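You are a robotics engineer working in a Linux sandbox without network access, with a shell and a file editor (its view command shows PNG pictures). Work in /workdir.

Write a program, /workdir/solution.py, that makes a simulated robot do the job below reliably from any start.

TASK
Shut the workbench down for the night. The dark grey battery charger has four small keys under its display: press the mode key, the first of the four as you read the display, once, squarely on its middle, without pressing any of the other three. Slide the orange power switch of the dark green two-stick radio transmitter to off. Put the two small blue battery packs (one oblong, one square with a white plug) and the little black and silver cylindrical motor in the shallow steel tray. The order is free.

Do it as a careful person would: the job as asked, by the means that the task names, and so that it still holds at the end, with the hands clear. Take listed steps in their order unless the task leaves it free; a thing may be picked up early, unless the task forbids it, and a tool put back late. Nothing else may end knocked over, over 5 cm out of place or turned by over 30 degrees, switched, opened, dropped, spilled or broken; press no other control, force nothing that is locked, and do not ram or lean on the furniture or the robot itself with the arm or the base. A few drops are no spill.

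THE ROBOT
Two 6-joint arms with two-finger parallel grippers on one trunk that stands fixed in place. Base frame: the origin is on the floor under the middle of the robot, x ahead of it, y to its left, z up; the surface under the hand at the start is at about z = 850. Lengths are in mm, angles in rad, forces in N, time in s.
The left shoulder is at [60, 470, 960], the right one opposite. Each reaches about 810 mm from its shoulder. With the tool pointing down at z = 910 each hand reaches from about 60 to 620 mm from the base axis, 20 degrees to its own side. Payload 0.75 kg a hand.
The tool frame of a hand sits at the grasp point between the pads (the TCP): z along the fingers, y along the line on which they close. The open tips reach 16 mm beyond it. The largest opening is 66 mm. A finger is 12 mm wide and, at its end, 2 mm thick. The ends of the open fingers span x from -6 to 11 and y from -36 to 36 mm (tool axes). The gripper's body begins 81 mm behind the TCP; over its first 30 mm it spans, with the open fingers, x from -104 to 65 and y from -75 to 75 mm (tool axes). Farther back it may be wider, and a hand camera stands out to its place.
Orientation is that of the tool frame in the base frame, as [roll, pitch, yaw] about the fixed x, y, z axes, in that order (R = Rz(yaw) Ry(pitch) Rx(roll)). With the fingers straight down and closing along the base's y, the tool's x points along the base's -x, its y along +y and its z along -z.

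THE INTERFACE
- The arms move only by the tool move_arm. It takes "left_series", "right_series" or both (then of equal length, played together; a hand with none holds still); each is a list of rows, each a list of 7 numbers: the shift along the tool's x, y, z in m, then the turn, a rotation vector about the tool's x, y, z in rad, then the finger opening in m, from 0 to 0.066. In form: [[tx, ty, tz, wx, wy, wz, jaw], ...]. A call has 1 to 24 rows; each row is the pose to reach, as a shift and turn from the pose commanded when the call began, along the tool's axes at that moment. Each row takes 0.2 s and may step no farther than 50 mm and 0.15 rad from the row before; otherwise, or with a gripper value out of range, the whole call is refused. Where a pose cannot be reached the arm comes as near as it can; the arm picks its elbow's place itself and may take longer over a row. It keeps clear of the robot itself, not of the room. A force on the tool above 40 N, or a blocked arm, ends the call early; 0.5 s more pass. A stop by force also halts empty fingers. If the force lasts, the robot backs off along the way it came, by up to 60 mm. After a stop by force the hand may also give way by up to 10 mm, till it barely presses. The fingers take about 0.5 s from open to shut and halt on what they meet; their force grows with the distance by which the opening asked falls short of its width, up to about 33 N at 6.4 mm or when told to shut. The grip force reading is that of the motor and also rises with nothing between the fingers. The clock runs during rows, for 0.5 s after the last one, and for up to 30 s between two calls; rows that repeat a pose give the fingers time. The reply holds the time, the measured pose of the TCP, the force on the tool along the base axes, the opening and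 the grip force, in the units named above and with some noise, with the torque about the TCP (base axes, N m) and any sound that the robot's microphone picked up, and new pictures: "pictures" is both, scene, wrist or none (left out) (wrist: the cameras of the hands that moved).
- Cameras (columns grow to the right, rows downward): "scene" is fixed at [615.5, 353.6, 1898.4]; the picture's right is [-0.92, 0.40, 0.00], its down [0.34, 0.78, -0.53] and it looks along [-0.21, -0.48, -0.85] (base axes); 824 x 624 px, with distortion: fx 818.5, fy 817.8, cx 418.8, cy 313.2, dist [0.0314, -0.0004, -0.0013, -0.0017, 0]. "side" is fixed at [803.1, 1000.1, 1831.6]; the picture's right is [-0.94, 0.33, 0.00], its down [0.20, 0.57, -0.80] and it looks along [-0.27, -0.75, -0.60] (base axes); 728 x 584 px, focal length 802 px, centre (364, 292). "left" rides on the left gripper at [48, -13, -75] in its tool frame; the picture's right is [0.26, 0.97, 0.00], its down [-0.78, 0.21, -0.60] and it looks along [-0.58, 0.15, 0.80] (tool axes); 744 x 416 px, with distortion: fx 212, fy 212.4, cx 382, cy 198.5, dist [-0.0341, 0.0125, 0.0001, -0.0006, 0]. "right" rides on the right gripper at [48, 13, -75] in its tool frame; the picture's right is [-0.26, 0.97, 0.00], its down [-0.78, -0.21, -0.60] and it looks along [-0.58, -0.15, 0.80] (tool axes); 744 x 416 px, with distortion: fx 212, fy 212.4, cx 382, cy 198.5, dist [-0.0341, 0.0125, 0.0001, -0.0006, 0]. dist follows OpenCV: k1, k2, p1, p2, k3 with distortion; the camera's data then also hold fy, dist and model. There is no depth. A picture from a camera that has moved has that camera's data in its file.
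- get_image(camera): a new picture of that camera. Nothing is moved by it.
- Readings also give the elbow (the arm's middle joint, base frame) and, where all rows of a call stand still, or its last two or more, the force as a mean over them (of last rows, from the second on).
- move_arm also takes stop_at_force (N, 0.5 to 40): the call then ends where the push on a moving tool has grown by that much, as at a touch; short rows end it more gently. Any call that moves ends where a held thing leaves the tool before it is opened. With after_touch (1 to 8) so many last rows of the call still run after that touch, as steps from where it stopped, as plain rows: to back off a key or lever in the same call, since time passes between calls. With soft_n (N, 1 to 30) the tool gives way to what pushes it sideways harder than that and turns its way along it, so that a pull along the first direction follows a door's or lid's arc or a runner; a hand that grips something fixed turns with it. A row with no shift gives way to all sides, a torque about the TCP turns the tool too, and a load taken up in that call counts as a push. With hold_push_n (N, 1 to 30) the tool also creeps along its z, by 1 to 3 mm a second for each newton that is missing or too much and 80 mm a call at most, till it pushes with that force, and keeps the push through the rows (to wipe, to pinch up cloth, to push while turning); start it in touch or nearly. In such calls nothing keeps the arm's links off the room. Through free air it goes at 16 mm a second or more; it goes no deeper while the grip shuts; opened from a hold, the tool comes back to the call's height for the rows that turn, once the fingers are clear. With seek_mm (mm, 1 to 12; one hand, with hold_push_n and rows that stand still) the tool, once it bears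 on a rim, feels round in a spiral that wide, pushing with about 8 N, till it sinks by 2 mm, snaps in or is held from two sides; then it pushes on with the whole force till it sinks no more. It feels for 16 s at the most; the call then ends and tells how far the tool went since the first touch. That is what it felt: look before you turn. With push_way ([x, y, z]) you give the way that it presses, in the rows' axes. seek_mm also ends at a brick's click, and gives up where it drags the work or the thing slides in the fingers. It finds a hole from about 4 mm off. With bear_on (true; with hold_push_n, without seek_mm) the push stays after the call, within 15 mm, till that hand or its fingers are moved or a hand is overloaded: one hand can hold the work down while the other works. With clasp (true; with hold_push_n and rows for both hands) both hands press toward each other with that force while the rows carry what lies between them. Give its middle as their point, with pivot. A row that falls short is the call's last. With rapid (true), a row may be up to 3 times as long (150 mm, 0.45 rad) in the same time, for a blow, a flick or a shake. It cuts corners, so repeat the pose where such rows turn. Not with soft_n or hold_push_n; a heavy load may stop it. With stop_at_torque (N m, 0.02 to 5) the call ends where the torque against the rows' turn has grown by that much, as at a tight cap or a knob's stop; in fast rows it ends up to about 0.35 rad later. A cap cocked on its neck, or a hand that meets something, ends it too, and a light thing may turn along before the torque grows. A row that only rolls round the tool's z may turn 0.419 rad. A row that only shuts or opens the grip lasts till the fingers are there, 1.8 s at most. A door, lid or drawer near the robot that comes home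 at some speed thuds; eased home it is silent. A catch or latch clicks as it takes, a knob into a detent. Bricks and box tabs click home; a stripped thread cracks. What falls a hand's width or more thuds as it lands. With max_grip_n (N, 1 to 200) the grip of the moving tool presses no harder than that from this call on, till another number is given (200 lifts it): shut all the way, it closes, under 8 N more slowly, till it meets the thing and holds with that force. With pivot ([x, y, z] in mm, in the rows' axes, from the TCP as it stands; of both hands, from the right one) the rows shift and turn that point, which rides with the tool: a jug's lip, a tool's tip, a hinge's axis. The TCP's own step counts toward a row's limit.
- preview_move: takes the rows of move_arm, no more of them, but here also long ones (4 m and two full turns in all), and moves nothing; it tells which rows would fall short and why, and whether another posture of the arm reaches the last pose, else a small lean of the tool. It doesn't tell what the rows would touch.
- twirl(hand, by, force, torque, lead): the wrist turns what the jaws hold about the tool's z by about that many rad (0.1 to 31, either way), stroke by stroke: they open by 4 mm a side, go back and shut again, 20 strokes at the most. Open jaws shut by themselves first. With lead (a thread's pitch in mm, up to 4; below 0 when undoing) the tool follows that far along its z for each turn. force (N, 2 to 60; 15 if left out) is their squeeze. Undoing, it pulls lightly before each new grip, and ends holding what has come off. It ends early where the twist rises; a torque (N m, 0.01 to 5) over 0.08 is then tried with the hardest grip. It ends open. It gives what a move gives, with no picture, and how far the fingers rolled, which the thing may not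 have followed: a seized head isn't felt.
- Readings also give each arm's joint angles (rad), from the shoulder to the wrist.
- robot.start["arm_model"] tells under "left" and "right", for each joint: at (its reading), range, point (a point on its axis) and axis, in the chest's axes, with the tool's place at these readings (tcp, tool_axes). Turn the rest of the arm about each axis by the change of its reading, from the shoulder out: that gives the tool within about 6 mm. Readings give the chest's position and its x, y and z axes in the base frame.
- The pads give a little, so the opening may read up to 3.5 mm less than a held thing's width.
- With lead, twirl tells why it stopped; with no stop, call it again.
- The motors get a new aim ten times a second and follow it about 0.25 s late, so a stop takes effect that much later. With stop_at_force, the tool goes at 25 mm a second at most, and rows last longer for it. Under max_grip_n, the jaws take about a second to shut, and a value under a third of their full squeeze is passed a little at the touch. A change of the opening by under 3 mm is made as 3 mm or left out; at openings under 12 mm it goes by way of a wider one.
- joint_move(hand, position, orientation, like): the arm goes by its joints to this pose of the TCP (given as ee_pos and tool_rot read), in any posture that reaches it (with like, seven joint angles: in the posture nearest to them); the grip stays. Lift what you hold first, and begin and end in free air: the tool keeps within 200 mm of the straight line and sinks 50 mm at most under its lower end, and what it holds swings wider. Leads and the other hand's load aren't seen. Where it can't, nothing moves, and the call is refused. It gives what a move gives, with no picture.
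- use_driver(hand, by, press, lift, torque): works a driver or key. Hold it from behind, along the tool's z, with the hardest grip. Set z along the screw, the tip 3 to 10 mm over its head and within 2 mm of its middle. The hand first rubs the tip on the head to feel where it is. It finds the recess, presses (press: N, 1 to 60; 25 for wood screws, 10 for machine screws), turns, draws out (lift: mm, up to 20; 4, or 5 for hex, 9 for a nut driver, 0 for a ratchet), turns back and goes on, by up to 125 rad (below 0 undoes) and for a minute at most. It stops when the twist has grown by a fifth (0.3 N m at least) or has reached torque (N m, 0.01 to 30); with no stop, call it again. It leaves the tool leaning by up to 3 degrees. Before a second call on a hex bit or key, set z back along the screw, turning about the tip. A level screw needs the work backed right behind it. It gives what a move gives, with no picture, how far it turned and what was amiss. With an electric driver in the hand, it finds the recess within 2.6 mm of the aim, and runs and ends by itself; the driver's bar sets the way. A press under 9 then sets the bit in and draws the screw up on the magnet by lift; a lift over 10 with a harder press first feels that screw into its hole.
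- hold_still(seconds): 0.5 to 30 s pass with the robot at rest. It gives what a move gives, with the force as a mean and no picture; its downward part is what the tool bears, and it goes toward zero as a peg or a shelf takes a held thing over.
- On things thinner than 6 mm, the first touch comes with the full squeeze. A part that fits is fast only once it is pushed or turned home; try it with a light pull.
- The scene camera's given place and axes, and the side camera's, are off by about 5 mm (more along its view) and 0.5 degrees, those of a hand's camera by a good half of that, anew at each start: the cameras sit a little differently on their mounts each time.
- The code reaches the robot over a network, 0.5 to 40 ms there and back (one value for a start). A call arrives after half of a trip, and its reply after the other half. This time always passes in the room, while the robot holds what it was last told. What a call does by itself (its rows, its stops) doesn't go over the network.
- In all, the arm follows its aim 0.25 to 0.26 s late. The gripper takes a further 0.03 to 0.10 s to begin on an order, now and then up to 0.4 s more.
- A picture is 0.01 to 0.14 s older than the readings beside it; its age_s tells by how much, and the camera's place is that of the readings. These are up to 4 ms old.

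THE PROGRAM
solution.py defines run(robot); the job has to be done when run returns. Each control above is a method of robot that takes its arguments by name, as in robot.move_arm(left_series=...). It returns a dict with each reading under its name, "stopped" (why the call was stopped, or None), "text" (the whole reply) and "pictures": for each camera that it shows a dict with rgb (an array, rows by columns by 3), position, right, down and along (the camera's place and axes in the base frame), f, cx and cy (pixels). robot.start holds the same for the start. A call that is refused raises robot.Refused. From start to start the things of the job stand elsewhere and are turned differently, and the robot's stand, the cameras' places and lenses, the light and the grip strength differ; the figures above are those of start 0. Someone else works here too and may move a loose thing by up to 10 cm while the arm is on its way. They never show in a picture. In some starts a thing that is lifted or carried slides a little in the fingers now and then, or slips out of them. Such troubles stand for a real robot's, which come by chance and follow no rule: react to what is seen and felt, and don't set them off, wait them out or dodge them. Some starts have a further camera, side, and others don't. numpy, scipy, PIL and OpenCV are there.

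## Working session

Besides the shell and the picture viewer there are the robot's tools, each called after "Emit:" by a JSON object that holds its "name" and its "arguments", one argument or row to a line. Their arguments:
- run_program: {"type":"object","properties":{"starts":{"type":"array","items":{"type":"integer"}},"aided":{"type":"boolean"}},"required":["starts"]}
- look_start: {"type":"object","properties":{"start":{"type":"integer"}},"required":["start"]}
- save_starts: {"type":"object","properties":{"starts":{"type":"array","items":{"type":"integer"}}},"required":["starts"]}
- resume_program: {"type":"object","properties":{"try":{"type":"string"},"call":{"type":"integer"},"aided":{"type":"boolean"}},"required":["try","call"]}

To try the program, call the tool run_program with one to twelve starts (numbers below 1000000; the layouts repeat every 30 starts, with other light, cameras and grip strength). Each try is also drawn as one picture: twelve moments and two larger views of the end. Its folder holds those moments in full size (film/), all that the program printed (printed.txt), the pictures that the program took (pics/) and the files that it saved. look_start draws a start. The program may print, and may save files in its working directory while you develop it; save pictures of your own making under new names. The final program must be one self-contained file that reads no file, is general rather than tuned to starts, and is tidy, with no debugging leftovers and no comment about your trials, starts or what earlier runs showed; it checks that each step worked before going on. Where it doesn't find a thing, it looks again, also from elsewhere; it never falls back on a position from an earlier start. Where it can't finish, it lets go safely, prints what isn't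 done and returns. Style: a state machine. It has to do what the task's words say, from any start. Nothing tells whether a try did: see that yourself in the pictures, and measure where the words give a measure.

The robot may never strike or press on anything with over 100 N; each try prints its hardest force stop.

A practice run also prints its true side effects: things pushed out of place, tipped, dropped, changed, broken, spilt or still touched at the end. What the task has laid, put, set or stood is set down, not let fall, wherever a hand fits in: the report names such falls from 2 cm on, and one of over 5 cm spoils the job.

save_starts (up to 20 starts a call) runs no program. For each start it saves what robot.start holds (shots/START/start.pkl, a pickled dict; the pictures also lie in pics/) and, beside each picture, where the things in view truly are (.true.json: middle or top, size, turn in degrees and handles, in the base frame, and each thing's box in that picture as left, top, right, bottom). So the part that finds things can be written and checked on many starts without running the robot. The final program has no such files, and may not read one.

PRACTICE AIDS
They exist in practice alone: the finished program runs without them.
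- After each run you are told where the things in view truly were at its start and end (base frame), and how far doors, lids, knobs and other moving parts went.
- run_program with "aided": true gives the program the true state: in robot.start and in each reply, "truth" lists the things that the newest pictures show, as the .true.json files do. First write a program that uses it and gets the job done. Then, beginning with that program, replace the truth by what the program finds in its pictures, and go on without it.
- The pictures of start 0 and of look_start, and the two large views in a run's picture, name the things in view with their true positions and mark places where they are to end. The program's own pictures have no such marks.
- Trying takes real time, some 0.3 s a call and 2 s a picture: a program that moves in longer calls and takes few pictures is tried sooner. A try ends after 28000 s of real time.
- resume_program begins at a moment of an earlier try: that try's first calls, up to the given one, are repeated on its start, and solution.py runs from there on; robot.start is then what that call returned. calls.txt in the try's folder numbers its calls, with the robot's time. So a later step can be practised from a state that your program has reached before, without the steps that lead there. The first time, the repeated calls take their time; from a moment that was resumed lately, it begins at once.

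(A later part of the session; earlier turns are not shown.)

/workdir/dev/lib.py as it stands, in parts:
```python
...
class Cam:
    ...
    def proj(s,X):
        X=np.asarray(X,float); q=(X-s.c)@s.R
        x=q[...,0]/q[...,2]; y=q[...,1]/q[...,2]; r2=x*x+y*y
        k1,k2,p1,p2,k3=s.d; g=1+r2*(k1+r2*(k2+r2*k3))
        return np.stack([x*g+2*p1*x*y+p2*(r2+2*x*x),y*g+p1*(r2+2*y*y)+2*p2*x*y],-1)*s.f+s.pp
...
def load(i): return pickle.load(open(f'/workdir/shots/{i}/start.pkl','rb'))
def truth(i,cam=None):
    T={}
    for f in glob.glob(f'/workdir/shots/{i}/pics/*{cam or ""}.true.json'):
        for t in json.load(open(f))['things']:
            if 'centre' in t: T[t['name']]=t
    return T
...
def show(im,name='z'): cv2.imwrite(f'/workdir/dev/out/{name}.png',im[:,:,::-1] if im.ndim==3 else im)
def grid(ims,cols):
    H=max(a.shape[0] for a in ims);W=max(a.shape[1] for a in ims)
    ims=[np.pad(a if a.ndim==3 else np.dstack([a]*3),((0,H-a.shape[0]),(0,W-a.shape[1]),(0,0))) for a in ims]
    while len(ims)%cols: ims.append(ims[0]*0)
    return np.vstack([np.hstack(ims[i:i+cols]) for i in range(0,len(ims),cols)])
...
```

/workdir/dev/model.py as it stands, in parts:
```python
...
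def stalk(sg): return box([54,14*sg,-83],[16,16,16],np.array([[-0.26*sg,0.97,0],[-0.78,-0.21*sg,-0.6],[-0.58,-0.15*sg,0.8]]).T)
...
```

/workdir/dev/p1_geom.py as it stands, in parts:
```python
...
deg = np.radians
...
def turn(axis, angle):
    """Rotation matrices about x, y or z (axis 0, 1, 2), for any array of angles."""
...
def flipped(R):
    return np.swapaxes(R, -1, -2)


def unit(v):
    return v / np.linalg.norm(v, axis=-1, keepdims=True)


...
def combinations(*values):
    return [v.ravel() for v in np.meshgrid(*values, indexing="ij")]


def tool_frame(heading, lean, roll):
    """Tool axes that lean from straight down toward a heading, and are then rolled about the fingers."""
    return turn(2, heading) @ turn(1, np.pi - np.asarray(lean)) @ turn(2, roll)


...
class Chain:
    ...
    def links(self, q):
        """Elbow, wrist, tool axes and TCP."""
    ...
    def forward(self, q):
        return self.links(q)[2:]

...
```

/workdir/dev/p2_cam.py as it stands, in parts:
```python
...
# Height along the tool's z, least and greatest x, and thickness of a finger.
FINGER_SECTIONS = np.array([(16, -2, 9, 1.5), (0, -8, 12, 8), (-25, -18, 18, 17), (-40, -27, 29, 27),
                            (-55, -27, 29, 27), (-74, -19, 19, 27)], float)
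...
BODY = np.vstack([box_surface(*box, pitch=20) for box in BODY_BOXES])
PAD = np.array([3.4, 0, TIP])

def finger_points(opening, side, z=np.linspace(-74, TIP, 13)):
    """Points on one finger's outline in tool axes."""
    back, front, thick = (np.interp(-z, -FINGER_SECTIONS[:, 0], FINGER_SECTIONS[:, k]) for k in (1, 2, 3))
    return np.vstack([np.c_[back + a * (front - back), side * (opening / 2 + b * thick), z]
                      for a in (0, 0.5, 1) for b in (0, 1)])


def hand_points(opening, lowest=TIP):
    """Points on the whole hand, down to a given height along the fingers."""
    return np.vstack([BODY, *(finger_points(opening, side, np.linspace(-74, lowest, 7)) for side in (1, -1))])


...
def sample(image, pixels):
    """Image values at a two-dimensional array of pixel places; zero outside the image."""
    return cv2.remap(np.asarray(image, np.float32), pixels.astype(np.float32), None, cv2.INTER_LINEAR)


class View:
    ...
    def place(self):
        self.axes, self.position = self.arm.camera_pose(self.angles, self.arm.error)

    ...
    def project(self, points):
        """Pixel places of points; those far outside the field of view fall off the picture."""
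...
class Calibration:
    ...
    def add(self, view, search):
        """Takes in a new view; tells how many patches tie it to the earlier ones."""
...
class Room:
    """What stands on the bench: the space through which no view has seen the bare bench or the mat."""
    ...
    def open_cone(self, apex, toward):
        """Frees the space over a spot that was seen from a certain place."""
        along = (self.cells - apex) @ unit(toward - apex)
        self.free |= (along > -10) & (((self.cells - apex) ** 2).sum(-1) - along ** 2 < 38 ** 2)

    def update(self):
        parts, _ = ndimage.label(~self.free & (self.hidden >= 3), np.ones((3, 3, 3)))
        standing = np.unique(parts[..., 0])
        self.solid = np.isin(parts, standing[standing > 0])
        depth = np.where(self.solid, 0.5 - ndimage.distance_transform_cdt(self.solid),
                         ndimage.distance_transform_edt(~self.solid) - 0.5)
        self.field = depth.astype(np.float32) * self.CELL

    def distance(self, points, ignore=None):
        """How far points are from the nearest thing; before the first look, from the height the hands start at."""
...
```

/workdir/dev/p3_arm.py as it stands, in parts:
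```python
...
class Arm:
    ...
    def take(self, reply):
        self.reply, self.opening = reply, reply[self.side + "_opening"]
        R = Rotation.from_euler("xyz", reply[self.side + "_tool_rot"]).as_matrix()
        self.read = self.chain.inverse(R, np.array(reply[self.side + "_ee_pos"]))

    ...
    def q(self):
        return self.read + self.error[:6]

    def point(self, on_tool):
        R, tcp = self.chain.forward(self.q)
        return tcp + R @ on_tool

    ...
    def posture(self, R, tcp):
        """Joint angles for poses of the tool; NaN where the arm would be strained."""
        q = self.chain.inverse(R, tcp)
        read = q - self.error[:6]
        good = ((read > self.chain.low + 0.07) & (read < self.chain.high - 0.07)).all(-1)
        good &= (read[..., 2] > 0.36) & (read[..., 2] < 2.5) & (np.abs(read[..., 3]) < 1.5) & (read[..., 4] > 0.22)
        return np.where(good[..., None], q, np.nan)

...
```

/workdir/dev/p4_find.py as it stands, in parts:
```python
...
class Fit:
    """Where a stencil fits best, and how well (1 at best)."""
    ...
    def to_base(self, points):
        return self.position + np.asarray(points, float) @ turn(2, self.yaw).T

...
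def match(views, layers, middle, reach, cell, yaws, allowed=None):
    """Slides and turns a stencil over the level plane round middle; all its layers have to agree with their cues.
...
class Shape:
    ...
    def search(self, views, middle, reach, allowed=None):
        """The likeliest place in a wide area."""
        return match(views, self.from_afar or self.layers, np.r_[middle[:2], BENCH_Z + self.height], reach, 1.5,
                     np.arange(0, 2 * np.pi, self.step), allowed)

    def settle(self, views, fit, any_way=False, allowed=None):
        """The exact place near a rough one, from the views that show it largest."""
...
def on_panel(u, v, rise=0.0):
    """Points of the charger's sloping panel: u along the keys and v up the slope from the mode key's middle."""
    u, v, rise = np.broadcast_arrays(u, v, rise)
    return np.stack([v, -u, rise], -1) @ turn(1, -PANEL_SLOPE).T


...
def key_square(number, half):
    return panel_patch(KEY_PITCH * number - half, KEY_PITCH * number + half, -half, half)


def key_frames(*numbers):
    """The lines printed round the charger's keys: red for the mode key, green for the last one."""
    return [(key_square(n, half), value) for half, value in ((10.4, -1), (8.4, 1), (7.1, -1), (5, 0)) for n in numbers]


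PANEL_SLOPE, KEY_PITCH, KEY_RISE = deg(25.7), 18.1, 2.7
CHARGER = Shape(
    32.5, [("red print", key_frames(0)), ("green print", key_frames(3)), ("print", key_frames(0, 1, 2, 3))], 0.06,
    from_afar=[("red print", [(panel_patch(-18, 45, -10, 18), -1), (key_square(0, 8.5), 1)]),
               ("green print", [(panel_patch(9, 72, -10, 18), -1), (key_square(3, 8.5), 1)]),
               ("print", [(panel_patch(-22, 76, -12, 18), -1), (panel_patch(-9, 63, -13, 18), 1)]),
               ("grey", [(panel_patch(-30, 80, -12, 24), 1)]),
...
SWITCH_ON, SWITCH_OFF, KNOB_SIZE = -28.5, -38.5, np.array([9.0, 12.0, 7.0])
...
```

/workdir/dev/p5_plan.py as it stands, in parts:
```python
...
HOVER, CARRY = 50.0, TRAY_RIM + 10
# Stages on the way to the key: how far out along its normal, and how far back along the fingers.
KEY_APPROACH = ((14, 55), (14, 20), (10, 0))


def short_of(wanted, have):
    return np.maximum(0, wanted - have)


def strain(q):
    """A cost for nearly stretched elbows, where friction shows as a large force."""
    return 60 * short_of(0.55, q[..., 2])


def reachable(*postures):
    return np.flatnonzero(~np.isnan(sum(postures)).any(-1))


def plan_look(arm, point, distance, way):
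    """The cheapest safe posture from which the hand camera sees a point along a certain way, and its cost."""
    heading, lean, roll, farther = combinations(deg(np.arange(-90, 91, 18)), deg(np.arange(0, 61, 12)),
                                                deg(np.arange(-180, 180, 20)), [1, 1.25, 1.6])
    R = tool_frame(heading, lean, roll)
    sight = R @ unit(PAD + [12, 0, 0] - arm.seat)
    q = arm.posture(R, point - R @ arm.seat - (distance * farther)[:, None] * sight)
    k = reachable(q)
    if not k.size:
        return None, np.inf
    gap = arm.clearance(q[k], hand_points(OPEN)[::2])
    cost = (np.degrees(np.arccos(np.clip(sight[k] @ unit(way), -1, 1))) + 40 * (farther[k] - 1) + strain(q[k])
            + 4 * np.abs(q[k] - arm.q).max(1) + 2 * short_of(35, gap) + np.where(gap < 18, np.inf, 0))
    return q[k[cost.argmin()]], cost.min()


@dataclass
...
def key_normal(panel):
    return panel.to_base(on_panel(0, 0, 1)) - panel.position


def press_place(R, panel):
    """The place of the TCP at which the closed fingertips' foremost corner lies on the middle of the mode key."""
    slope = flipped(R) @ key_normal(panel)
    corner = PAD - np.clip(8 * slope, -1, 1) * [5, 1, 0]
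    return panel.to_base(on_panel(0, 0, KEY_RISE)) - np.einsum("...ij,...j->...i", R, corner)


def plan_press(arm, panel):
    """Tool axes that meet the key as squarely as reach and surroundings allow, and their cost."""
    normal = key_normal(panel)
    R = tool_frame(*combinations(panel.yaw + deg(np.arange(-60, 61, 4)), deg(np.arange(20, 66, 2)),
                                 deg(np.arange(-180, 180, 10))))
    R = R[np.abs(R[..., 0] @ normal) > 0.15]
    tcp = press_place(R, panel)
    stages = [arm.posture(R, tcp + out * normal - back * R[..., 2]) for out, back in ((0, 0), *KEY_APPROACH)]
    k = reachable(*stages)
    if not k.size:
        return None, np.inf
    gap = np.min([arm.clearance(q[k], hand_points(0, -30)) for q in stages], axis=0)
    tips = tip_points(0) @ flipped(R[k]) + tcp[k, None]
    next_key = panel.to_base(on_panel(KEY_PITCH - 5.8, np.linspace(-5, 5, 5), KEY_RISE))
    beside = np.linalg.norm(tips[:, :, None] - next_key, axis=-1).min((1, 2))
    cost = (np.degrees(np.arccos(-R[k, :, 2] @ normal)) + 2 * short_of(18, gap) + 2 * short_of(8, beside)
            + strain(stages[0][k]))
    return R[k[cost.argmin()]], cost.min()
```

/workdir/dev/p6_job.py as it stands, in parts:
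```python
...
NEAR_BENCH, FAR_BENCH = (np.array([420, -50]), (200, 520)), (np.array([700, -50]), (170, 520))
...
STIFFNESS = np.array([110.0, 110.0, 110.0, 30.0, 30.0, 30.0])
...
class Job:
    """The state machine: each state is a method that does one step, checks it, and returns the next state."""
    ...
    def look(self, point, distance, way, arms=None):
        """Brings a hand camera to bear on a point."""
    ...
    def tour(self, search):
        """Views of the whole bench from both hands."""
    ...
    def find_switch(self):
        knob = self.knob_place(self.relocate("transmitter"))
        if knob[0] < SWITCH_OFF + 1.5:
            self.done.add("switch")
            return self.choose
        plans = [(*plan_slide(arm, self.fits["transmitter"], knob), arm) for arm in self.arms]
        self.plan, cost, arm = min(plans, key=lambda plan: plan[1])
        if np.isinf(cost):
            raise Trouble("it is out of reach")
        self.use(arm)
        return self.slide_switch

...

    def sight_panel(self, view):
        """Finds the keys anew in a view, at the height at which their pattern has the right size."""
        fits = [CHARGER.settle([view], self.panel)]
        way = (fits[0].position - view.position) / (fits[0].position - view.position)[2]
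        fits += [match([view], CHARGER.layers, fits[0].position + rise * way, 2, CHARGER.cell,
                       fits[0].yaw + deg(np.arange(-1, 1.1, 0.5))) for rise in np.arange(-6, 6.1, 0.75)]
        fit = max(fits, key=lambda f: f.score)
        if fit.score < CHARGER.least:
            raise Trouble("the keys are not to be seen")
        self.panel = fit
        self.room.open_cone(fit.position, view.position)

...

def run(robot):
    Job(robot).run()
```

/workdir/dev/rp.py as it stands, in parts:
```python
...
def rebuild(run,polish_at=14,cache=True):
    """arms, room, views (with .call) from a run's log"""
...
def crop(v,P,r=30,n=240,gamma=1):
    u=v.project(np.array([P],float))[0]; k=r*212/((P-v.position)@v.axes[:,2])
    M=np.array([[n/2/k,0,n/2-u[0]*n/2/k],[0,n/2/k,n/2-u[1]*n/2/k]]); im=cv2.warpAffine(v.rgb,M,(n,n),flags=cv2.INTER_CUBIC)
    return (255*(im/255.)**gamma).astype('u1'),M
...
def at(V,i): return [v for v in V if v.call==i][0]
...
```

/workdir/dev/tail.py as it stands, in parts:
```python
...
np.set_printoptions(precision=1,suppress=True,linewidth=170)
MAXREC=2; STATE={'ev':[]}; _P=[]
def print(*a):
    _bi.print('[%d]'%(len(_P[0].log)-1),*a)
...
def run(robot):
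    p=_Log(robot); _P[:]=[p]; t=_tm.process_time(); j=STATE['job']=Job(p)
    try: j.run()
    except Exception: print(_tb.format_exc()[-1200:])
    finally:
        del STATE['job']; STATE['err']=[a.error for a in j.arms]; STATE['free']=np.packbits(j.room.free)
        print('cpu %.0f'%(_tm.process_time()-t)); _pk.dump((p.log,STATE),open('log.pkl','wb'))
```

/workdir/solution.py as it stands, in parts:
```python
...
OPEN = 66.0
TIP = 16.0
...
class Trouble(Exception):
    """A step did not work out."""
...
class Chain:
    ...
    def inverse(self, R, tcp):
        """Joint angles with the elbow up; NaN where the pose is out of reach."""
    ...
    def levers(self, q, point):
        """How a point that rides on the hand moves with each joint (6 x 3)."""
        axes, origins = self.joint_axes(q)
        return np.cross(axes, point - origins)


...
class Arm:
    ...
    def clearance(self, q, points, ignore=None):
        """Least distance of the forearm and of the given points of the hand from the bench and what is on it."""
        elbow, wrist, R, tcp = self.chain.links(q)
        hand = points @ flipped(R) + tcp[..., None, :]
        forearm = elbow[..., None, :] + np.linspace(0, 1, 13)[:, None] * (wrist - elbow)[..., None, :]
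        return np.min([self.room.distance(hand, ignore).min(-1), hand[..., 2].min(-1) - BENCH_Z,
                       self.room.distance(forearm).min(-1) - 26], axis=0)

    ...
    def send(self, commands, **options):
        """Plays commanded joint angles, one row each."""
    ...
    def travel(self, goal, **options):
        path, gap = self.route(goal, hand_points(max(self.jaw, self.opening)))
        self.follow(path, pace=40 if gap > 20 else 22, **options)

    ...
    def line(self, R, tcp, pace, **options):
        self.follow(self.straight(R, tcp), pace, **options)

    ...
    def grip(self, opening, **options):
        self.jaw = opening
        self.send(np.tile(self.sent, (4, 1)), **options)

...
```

View /workdir/dev/out/z.png

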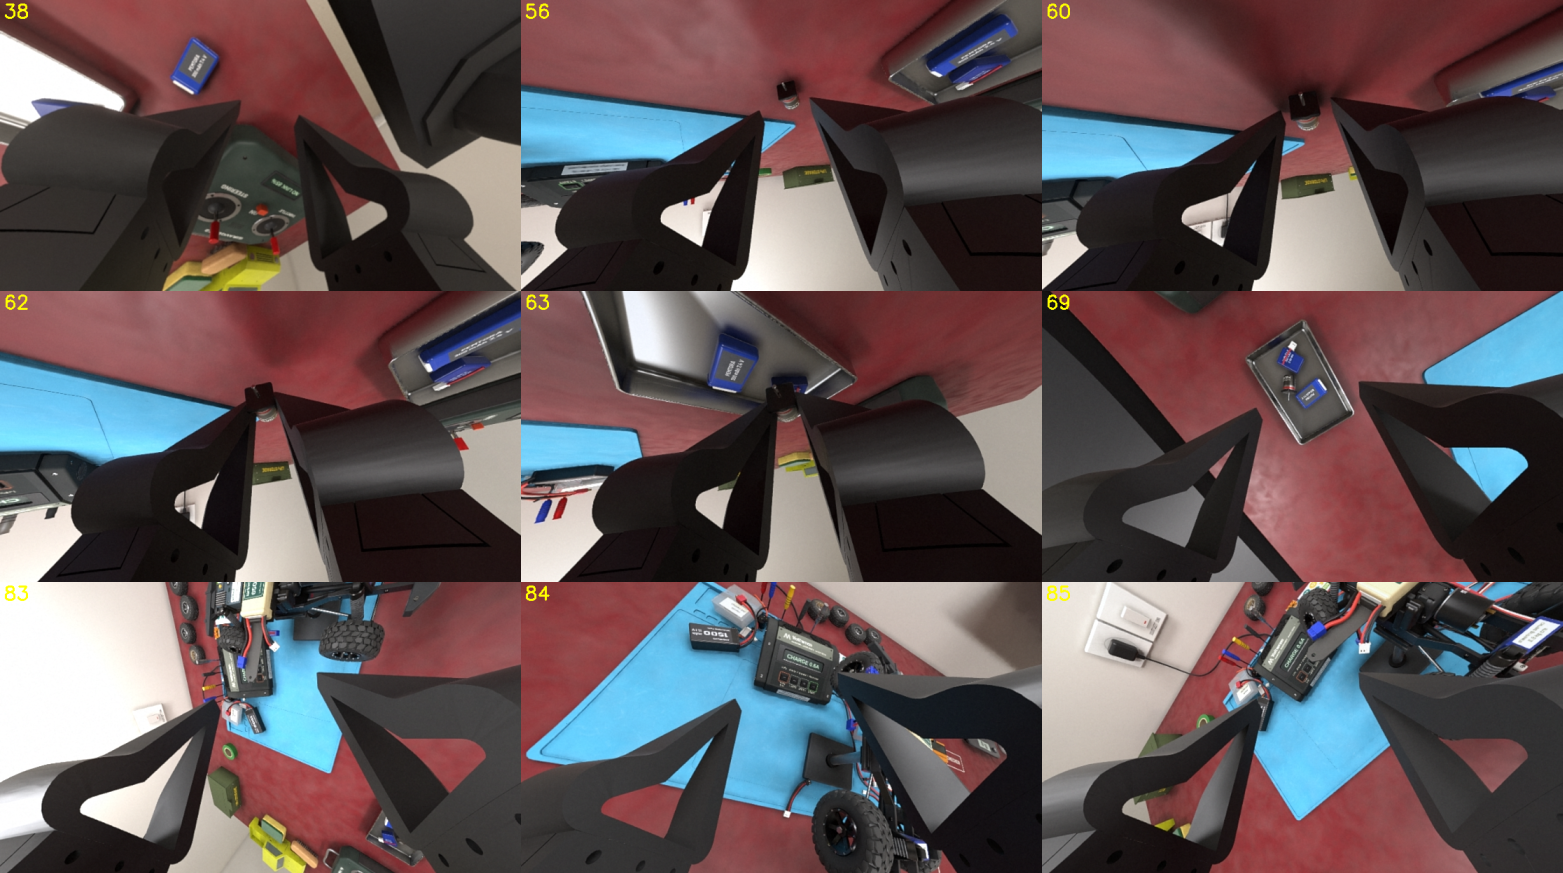

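```bash
cd /workdir/dev; cat > n5.py <<'E'
from rp import *
ims=[]
for run,calls in (('009_start2',(87,88,89,92,93,94)),('009_start19',(94,95,96,100,101,102))):
    arms,room,V,TT,log,ST=rebuild(run); e=[e for e in ST['ev'] if e[1]=='press_key'][0][3]; panel=Fit(*e['panel']); R=e['plan']
    print(run,panel,'fingers',np.round(R[:,2],2).tolist(),'x',np.round(R[:,0],2).tolist(),'n in tool',np.round(R.T@key_normal(panel),2).tolist())
    for i in calls:
        v=at(V,i); Rt,tcp=v.arm.chain.forward(v.angles+ST['err'][0][:6]); im,M=crop(v,panel.position,r=22,n=260,gamma=0.5)
        def mark(P,c):
            for u in v.project(np.atleast_2d(P)): cv2.circle(im,tuple(np.rint(M@np.r_[u,1]).astype(int).tolist()),2,c,-1)
        mark(panel.to_base(key_square(0,7.75)),(0,255,0)); mark(panel.to_base(on_panel(0,0,KEY_RISE)),(0,255,255)); mark(np.array([[9,0,16],[-2,0,16.]])@Rt.T+tcp,(255,255,0)); ims.append(im)
    for i in range(calls[2],calls[-1]+4):
        r=log[i][2]; A=arms['right']; A.take(r); d=(A.point(np.zeros(3))-press_place(R,panel))@turn(2,panel.yaw)@turn(1,-PANEL_SLOPE)
        print(i,d,r['right_contact_force'],[t['now'] for t in r.get('truth',[]) if t['name']=='charger mode key'],[l for l in r['text'].split('\n') if 'heard' in l],[k for k in r if 'hear' in k or 'sound' in k])
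show(grid(ims,6))
log,ST=pickle.load(open('../runs/009_start25/log.pkl','rb'))
for i in (0,56,60,62,63,69):
    print(i,[(t['centre'],t['yaw'],t['tilt'],t['foot_top_z']) for t in log[i][2].get('truth',[]) if t['name']=='brushless motor'])
print([e[3]['grasp'] for e in ST['ev'] if e[0]==62][0][1].round(2).tolist())
E
python n5.py
```

```text
009_start2 [ 772.8 -259.3  884.8] 8 0.08 fingers [0.84, -0.21, -0.5] x [0.52, 0.05, 0.85] n in tool [0.54, 0.26, -0.8]
89 [-6.3 -0.1  8.1] [16.2, 9.3, -4.5] [-0.0] [] []
90 [0.8 1.2 4.4] [-26.5, -13.5, 3.0] [-0.0] [] []
91 [-1.2 -1.1  2.7] [10.9, 6.0, -1.6] [-0.0] [] []
92 [-2.3 -1.3  2. ] [24.1, 9.1, -3.2] [-0.0] [] []
93 [ 0.3  0.9 -0.4] [-27.2, -13.4, 5.1] [-0.0] [] []
94 [ 0.4  0.9 -0.5] [-26.0, -12.4, 8.7] [-0.0] [] []
95 [ 0.9  1.3 -0.4] [-26.3, -12.9, 5.0] [-0.0] [] []
96 [-5.7 -1.1  2.3] [29.2, 15.0, -4.3] [-0.0] [] []
97 [-14.7   5.8  22.9] [22.4, 10.3, -4.5] [-0.0] [] []
009_start19 [ 758.4 -357.9  885.5] 9 0.16 fingers [0.8, -0.42, -0.44] x [-0.39, 0.2, -0.9] n in tool [-0.66, -0.26, -0.71]
96 [-10.5  10.5  29.3] [22.5, 9.7, -6.1] [-0.0] [] []
97 [-3.2  1.3 11.2] [-20.7, -6.5, 2.7] [-0.0] [] []
98 [-0.2 -0.5  5.9] [-21.6, -7.0, 3.2] [-0.0] [] []
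99 [-0.3 -0.9  5.6] [-20.6, -8.6, 2.0] [-0.0] [] []
100 [ 0.3 -0.6  5.4] [-14.2, -5.7, 3.8] [-0.0] [] []
101 [ 0.4  2.2 -1.6] [-21.1, -7.1, 3.1] [-0.0] [] []
102 [ 0.7  2.7 -3.4] [-21.8, -8.6, 7.4] [1.2] ['heard: click'] ['heard']
103 [ 1.9  3.4 -2.7] [-5.2, -1.3, 3.8] [0.6] [] []
104 [ 0.2 -1.4  8. ] [24.9, 8.6, -6.7] [-0.0] ['heard: click, click'] ['heard']
105 [-8.4 11.  27.8] [22.8, 8.7, -5.4] [-0.0] [] []
0 [([518.0, -55.0, 858.0], 137.0, 1, [850.0, 865.0])]
56 [([518.0, -55.0, 858.0], 137.0, 1, [850.0, 865.0])]
60 [([518.0, -55.0, 858.0], 137.0, 1, [850.0, 865.0])]
62 [([519.0, -56.0, 879.0], 143.0, 2, [871.0, 887.0])]
63 [([406.0, 69.0, 889.0], 143.0, 2, [881.0, 897.0])]
69 [([407.0, 69.0, 861.0], 158.0, 46, [848.0, 874.0])]
[[-0.5, -0.79, 0.36], [-0.64, 0.62, 0.46], [-0.59, 0.0, -0.81]]
```

View /workdir/dev/out/z.png

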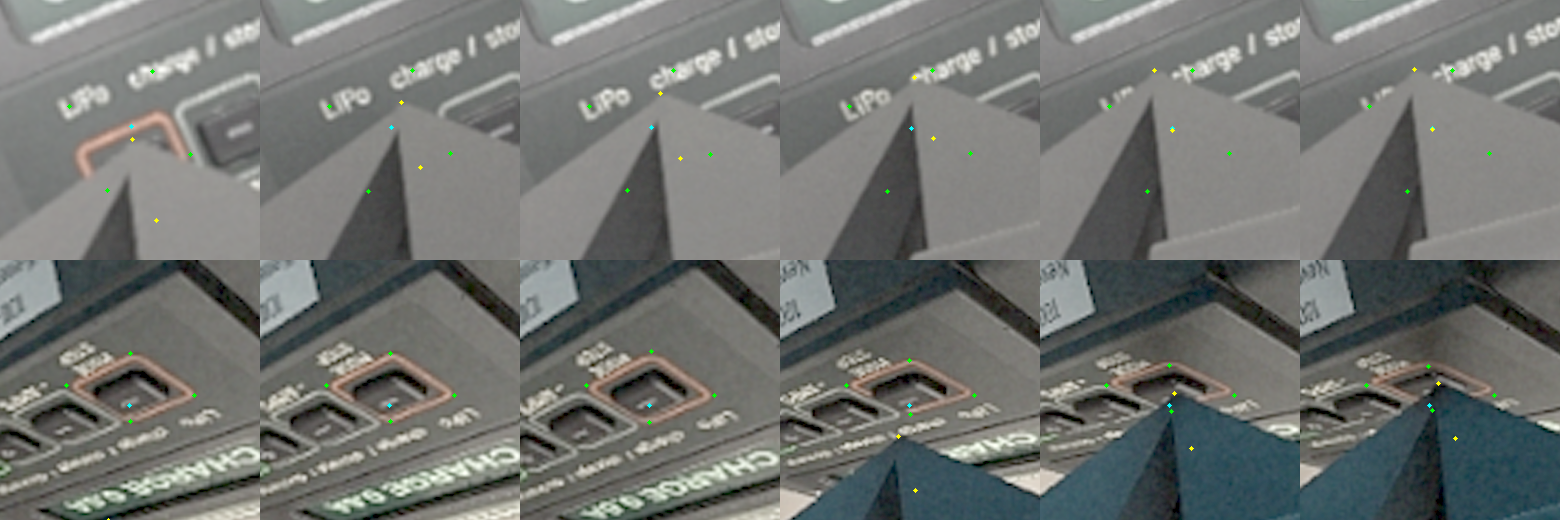

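```bash
cd /workdir/dev; cat > n6.py <<'E'
from rp import *
import model
ims=[]
for run,calls in (('009_start19',(91,93,102,104,105,106)),):
    arms,room,V,TT,log,ST=rebuild(run); e=[e for e in ST['ev'] if e[1]=='press_key'][0][3]; panel=Fit(*e['panel'])
    U,W=np.meshgrid(np.arange(-20,75,.3),np.arange(50,-15,-.3))
    for i in calls:
        v=at(V,i); ims.append((255*(sample(v.rgb,v.project(panel.to_base(on_panel(U,W))))/255)**.7).astype('u1'))
a=grid(ims,3); ims=[]
for run in ('009_start2','009_start19','009_start21','009_start25'):
    log,ST=pickle.load(open(f'../runs/{run}/log.pkl','rb')); room=Room(); room.free=np.unpackbits(ST['free']).reshape(Room.SHAPE)>0; room.hidden[:]=5; room.update()
    K=np.array(lib.truth(int(run.split('start')[1]))['charger mode key']['centre']); row=[]
    for z in (900,930,960,990,1020):
        X,Y=np.meshgrid(K[0]+np.arange(60,-260,-2.),K[1]+np.arange(160,-220,-2.),indexing='ij'); d=room.distance(np.stack([X,Y,X*0+z],-1)); im=np.dstack([np.where(d<0,90,255)]*3).astype('u1')
        C=np.vstack(model.CAR); C=C[np.abs(C[:,2]+K[2]-z)<4]; im[((60-C[:,0])/2).astype(int),((160-C[:,1])/2).astype(int)]=(255,0,0); cv2.circle(im,(80,30),3,(0,200,0),-1); im[-1]=0; im[:,-1]=0; ims.append(im)
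b=grid(ims,5); W=max(a.shape[1],b.shape[1]); show(np.vstack([np.pad(x,((0,0),(0,W-x.shape[1]),(0,0))) for x in (a,b)]))
E
python n6.py
```

```text
(no output)
```

View /workdir/dev/out/z.png

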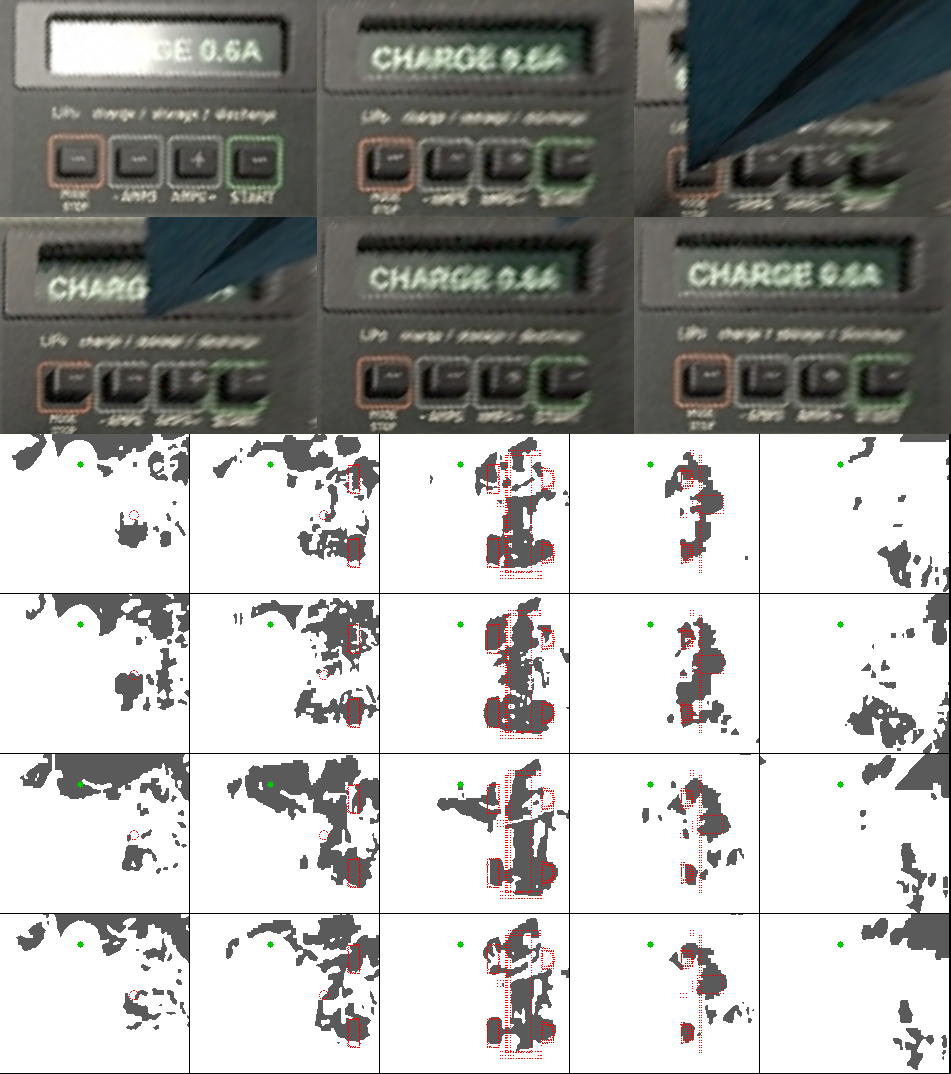

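```bash
cd /workdir/runs/007_start0/pics; ls | grep png | sed -n '228,250p' | tr '\n' ' '; python - <<'E'
import glob,cv2,json,numpy as np,sys
sys.path.insert(0,'/workdir/dev'); from lib import *
ims=[]
for f in sorted(glob.glob('*_right.png')):
    j=json.load(open(f[:-4]+'.json')); c=Cam(j if 'position' in j else j['camera']); K=np.array([775,-235,895.])
    if np.linalg.norm(c.c-K)<190:
        im=cv2.imread(f)[:,:,::-1]; u=c.proj(K).astype(int); p=np.pad(im,((120,120),(120,120),(0,0)))[u[1]+20:u[1]+220,u[0]+20:u[0]+220].copy(); cv2.putText(p,f[:3],(3,15),0,.5,(255,255,0),1); ims.append(p)
show(grid(ims,6))
E
```

```text
328_right.png 329_right.png 330_right.png 331_right.png 332_right.png 334_right.png 335_right.png 336_right.png 337_right.png 338_right.png 339_right.png 341_right.png 342_right.png 343_right.png 345_right.png 346_right.png 347_right.png 348_right.png 350_left.png 351_left.png 352_left.png 353_left.png 354_left.png 
```

View /workdir/dev/out/z.png

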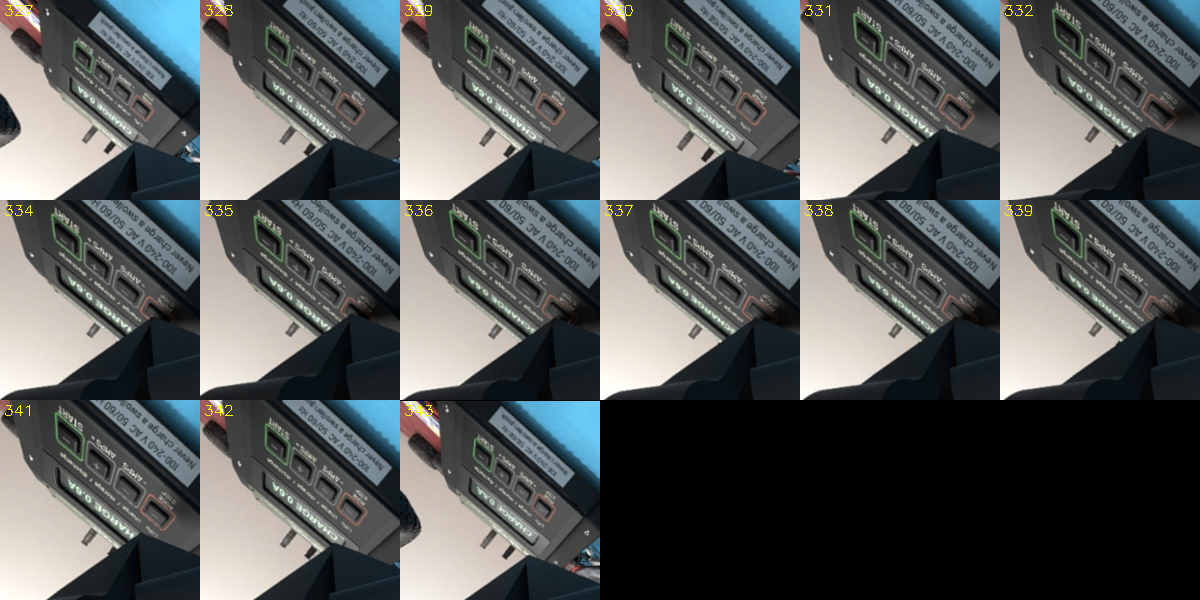

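```bash
cd /workdir/dev; cat > n7.py <<'E'
from rp import *
import model
from scipy.spatial import cKDTree
arms,room,V,TT,log,ST=rebuild('009_start19'); A=arms['right']; A.error=np.zeros(12)
H=np.vstack([h[::3] for h in model.HAND]+[model.stalk(1)[::2],finger_points(0,1,np.linspace(-74,-20,5)),finger_points(0,-1,np.linspace(-74,-20,5))]); H=H[::3]
for K in ([759,-212],[759,-262],[759,-312],[759,-362],[809,-312]):
    panel=Fit(np.r_[K,882.5],deg(8),1); n=key_normal(panel); tree=cKDTree(np.vstack(model.CAR)+panel.position)
    h,l,r=combinations(deg(np.arange(-52,53,4)),deg(np.arange(36,72,3)),deg(np.arange(-180,180,15))); R=tool_frame(h,l,r); tcp=press_place(R,panel); q=A.posture(R,tcp); k=reachable(q)
    e,w,Rk,p=A.chain.links(q[k]); P=H@flipped(Rk)+p[:,None]; F=e[:,None]+np.linspace(0,1,20)[:,None]*(w-e)[:,None]
    g=np.min([tree.query(P,distance_upper_bound=40)[0].min(1),tree.query(F,distance_upper_bound=70)[0].min(1)-26,P[...,2].min(1)-853],0)
    off=np.degrees(np.arccos(-Rk[...,2]@n)); los=np.degrees(np.arccos(-(Rk@unit(PAD-A.seat))@n)); print(K)
    for rr in (-180,-150,-120,-90,-60,-30,0,30,60,90,120,150):
        m=np.flatnonzero(np.abs(np.degrees(r[k])-rr)<1); i=m[np.argmax(np.minimum(g[m],20)-0.15*off[m])]
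        print('  r%d g%.0f o%.0f s%.0f h%.0f b%.2f'%(rr,g[i],off[i],los[i],np.degrees(h[k][i]),q[k][i,2]),end=';')
    print()
E
python n7.py
cat > n8.py <<'E'
from rp import *
ims=[]
for run in ('008_start0','009_start2','009_start19','009_start21','009_start25'):
    arms,room,V,TT,log,ST=rebuild(run); A=arms['right']; A.error=ST['err'][0]; v=[v for v in V if v.call in (17,)][0]; v.place(); R,tcp=A.chain.forward(v.angles+A.error[:6])
    print(run,np.degrees(A.error[:9]),A.error[9:],v.opening)
    for s in (1,-1):
        P=np.array([[9,s*v.opening/2,16],[9,s*(v.opening/2+1.5),16],[-2,s*v.opening/2,16.]])@R.T+tcp; im,M=crop(v,P[0],r=9,n=180,gamma=.5)
        for u in v.project(P): cv2.circle(im,tuple(np.rint(M@np.r_[u,1]).astype(int).tolist()),2,(255,255,0),-1)
        ims.append(im)
show(grid(ims[0::2]+ims[1::2],5))
E
python n8.py
```

```text
[759, -212]
  r-180 g9 o33 s5 h-8 b0.42;  r-150 g21 o33 s17 h-8 b0.41;  r-120 g20 o33 s31 h-8 b0.42;  r-90 g17 o33 s43 h-8 b0.43;  r-60 g10 o28 s51 h4 b0.51;  r-30 g18 o42 s68 h-12 b0.43;  r0 g21 o42 s70 h-12 b0.47;  r30 g2 o29 s54 h-4 b0.39;  r60 g7 o43 s61 h-16 b0.41;  r90 g4 o32 s39 h-4 b0.56;  r120 g14 o39 s33 h-12 b0.43;  r150 g10 o33 s14 h-8 b0.41;
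[759, -262]
  r-180 g20 o32 s4 h-16 b0.44;  r-150 g20 o24 s13 h-8 b0.44;  r-120 g20 o28 s26 h-12 b0.46;  r-90 g22 o36 s42 h-20 b0.40;  r-60 g18 o41 s59 h-20 b0.42;  r-30 g21 o44 s69 h-20 b0.50;  r0 g21 o37 s65 h-16 b0.55;  r30 g3 o23 s49 h-4 b0.48;  r60 g10 o43 s62 h-24 b0.43;  r90 g5 o25 s38 h-12 b0.43;  r120 g15 o39 s35 h-20 b0.45;  r150 g16 o36 s20 h-20 b0.38;
[759, -312]
  r-180 g22 o30 s5 h-20 b0.53;  r-150 g20 o23 s9 h-16 b0.43;  r-120 g21 o26 s23 h-16 b0.53;  r-90 g19 o23 s32 h-16 b0.44;  r-60 g23 o41 s57 h-28 b0.41;  r-30 g22 o44 s68 h-28 b0.47;  r0 g23 o34 s62 h-24 b0.45;  r30 g16 o51 s77 h-32 b0.48;  r60 g15 o45 s65 h-32 b0.45;  r90 g17 o40 s51 h-32 b0.37;  r120 g20 o41 s38 h-28 b0.49;  r150 g20 o38 s23 h-28 b0.42;
[759, -362]
  r-180 g22 o26 s7 h-24 b0.47;  r-150 g20 o22 s8 h-20 b0.45;  r-120 g23 o25 s20 h-20 b0.55;  r-90 g20 o18 s28 h-16 b0.41;  r-60 g23 o40 s55 h-32 b0.49;  r-30 g22 o42 s66 h-32 b0.54;  r0 g20 o33 s60 h-28 b0.50;  r30 g24 o51 s77 h-40 b0.40;  r60 g15 o45 s65 h-32 b0.68;  r90 g26 o36 s50 h-36 b0.37;  r120 g22 o39 s39 h-36 b0.39;  r150 g20 o37 s24 h-32 b0.48;
[809, -312]
  r-180 g9 o36 s8 h-8 b0.41;  r-150 g17 o32 s18 h-4 b0.38;  r-120 g19 o36 s33 h-8 b0.41;  r-90 g17 o32 s44 h-4 b0.39;  r-60 g11 o41 s61 h-4 b0.56;  r-30 g18 o42 s68 h-12 b0.39;  r0 g21 o42 s70 h-12 b0.42;  r30 g3 o42 s67 h-12 b0.45;  r60 g5 o42 s58 h-8 b0.56;  r90 g4 o32 s39 h-4 b0.43;  r120 g9 o35 s26 h0 b0.53;  r150 g10 o36 s16 h-8 b0.40;
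008_start0 [-0.6  0.1 -0.2 -0.6  1.3  0.9 -0.2 -0.   0. ] [ 1.7  0.9 -2.8] 65.9
009_start2 [ 1.3  0.2 -0.3 -2.6 -1.9  0.6 -0.2 -0.2 -0. ] [-1.2  0.5  3.8] 66.0
009_start19 [ 0.2  0.  -0.3 -0.3 -0.7  2.4 -0.1 -0.4  0. ] [ 1.5  0.5 -2.5] 65.9
009_start21 [-0.4  0.3 -0.5 -0.7  1.   1.2 -0.1 -0.1 -0. ] [ 0.1  3.9 -0.3] 65.9
009_start25 [-0.1  0.1 -0.5 -0.3 -0.5 -2.3  0.1  0.1 -0.1] [-5.8  0.7  3.7] 65.9
```

View /workdir/dev/out/z.png

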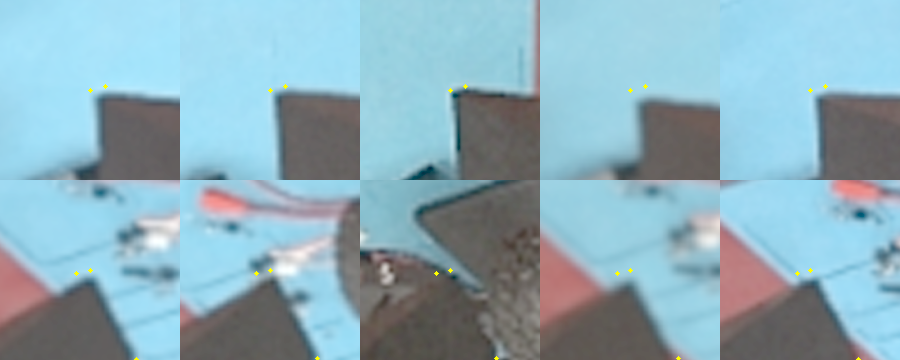

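```bash
cd /workdir/dev; python - <<'E'
s=open('p5_plan.py').read()
s=s.replace('''# Stages on the way to the key: how far out along its normal, and how far back along the fingers.
KEY_APPROACH = ((14, 55), (14, 20), (10, 0))
''','''# Stages on the way to the key: how far out along its normal, and the shift along the tool's axes.
KEY_APPROACH = ((16, np.array([0, 0, -55])), (16, np.array([-20, 0, -8])), (14, np.zeros(3)))
''')
s=s.replace('''    gap = arm.clearance(q[k], hand_points(OPEN)[::2])
    cost = (np.degrees(np.arccos(np.clip(sight[k] @ unit(way), -1, 1))) + 40 * (farther[k] - 1) + strain(q[k])
            + 4 * np.abs(q[k] - arm.q).max(1) + 2 * short_of(35, gap) + np.where(gap < 18, np.inf, 0))
''','''    gap = arm.clearance(q[k], hand_points(OPEN)[::2])
    ray = point - sight[k, None] * np.arange(60, 200, 10)[:, None]
    hidden = np.minimum(short_of(12, arm.room.distance(ray)), 15).sum(1)
    cost = (angle_between(sight[k], way) + 40 * (farther[k] - 1) + 0.5 * hidden + strain(q[k])
            + 4 * np.abs(q[k] - arm.q).max(1) + 2 * short_of(35, gap) + np.where(gap < 18, np.inf, 0))
''')
s=s.replace('''def strain(q):''','''def angle_between(ways, way):
    return np.degrees(np.arccos(np.clip(unit(ways) @ unit(way), -1, 1)))


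def strain(q):''')
s=s.replace("stages = [arm.posture(R, tcp + out * normal - back * R[..., 2]) for out, back in ((0, 0), *KEY_APPROACH)]","stages = [arm.posture(R, tcp), *(arm.posture(R, tcp + out * normal + R @ by) for out, by in KEY_APPROACH)]")
s=s.replace('''    cost = (np.degrees(np.arccos(-R[k, :, 2] @ normal)) + 2 * short_of(18, gap) + 2 * short_of(8, beside)
            + strain(stages[0][k]))''','''    cost = (0.5 * angle_between(R[k, :, 2], -normal) + 0.6 * angle_between(R[k] @ (PAD - arm.seat), -normal)
            + 2 * short_of(20, gap) + 2 * short_of(8, beside) + 0.5 * strain(stages[0][k]))''')
open('p5_plan.py','w').write(s)
s=open('p2_cam.py').read()
s=s.replace("[(16, -2, 9, 1.5),","[(16, -2.5, 8.5, 1.5),").replace("PAD = np.array([3.4, 0, TIP])","PAD = np.array([3, 0, TIP])")
s=s.replace('''        standing = np.unique(parts[..., 0])
        self.solid = np.isin(parts, standing[standing > 0])''','''        real = np.union1d(parts[..., 0], np.flatnonzero(np.bincount(parts.ravel()) > 400))
        self.solid = np.isin(parts, real[real > 0])''')
open('p2_cam.py','w').write(s)
s=open('p6_job.py').read()
i=s.index('    def sight_panel'); j=s.index('def run(robot)')
s=s[:i]+'''    def sight_panel(self, view, depth):
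        """Finds the keys anew in a view; with depth, at the distance at which their pattern has the right size."""
        fit = CHARGER.settle([view], self.panel)
        ray = unit(fit.position - view.position)
        fits = [match([view], CHARGER.layers, fit.position + farther * ray, 1.5, CHARGER.cell,
                      fit.yaw + deg(np.arange(-1, 1.1, 0.5))) for farther in np.arange(-depth, depth + 0.1)]
        fit = max(fits, key=lambda f: f.score)
        print("panel", fit, "%.0f" % np.linalg.norm(fit.position - view.position))
        if fit.score > CHARGER.least:
            self.panel = fit
            self.room.open_cone(fit.position, view.position)
        return fit.score > CHARGER.least

    def find_key(self):
        if self.attempts["key"] % 3 == 0:
            self.panel = CHARGER.search(self.tour(8), *FAR_BENCH)
        arm = min(self.arms, key=lambda a: np.linalg.norm(a.chain.shoulder - self.panel.position))
        sightings = 0
        for distance, aside in ((260, 0.0), (210, -0.3), (180, -0.1), (230, -0.6), (230, 0.3)):
            view = self.look(self.panel.position, distance, turn(2, self.panel.yaw) @ [0.5, aside, -0.8], [arm])
            if not sightings:
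                self.panel = max(self.panel, CHARGER.search([view], self.panel.position, 60), key=lambda f: f.score)
            sightings += self.sight_panel(view, 0)
            self.room.update()
            if sightings == 3:
                break
        if not sightings:
            raise Trouble("the keys are not to be seen")
        self.plan, cost = plan_press(arm, self.panel)
        print("press cost", cost)
        if np.isinf(cost):
            raise Trouble("it is out of reach")
        return self.aim_at_key

    def aim_at_key(self):
        arm, R = self.arm, self.plan
        arm.grip(0)
        for stage, (out, by) in enumerate(KEY_APPROACH[:2]):
            tcp = press_place(R, self.panel) + out * key_normal(self.panel) + R @ by
            if stage == 0:
                arm.travel(arm.posture(R, tcp), pictures="wrist")
            else:
                arm.line(R, tcp, 10, pictures="wrist")
            if not self.sight_panel(arm.view(), 6):
                raise Trouble("the keys are not to be seen from close by")
        tcp, normal = press_place(R, self.panel), key_normal(self.panel)
        for _ in range(6):
            arm.line(R, tcp + 14 * normal, 10)
            arm.line(R, tcp + 4 * normal, 4, pictures="wrist")
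            print("aim", (arm.point(PAD) - tcp - R @ PAD) @ turn(2, self.panel.yaw) @ turn(1, -PANEL_SLOPE))
            if np.linalg.norm(np.cross(arm.point(PAD) - tcp - R @ PAD, normal)) < 0.7:
                return self.press_key
        raise Trouble("the fingertips don't come to rest over the key")

    def press_key(self):
        """Creeps along the key's axis till the tips touch, then adds force alone, till the key clicks."""
        arm, normal = self.arm, key_normal(self.panel)
        R, tcp = arm.chain.forward(arm.q)
        creep = arm.chain.inverse(R, tcp - normal) - arm.q
        per_newton = arm.chain.levers(arm.q, arm.point(PAD)) @ -normal / 1000 / STIFFNESS
        force, clicked = 0, False
        for step in range(1, 20):
            force += (tcp - arm.point(np.zeros(3))) @ normal < step - 2.2 or force > 0
            arm.send(np.tile(arm.sent + (0.7 * per_newton if force else creep), (2, 1)), pictures="wrist" if force == 1 else "none")
            print("press", force, (arm.point(PAD) - press_place(self.plan, self.panel) - self.plan @ PAD) @ turn(2, self.panel.yaw) @ turn(1, -PANEL_SLOPE))
            clicked = "click" in str(arm.reply.get("heard"))
            if clicked or force > 9 or (tcp - arm.point(np.zeros(3))) @ normal > 10:
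                break
        if clicked:
            self.done.add("key")
        arm.send(np.tile(arm.read - 5.5 * per_newton, (3, 1)), pictures="wrist")
        out, by = KEY_APPROACH[0]
        arm.line(R, tcp + out * normal + R @ by, 12)
        if not clicked:
            raise Trouble("it did not click")
        return self.choose


'''+s[j:]
s=s.replace("if knob[0] < SWITCH_OFF + 1.5:","if knob[0] < SWITCH_OFF + 2:")
open('p6_job.py','w').write(s)
s=open('p4_find.py').read()
s=s.replace("key_frames(0, 1, 2, 3))], 0.06,","key_frames(0, 1, 2, 3))], 0.09,")
open('p4_find.py','w').write(s)
E
sed -i 's/^def run(robot):\n    p=_Log/&/' tail.py; python - <<'E'
s=open('/workdir/dev/tail.py').read()
s=s.replace("j=STATE['job']=Job(p)\n","j=STATE['job']=Job(p); j.done|=set(SKIP)\n").replace("MAXREC=2;","SKIP=[]; MAXREC=2;")
open('/workdir/dev/tail.py','w').write(s)
E
./mk; sed -i "s/^SKIP=\[\]/SKIP=[*ITEMS,'switch']/" ../solution.py
```

```text
(no output)
```

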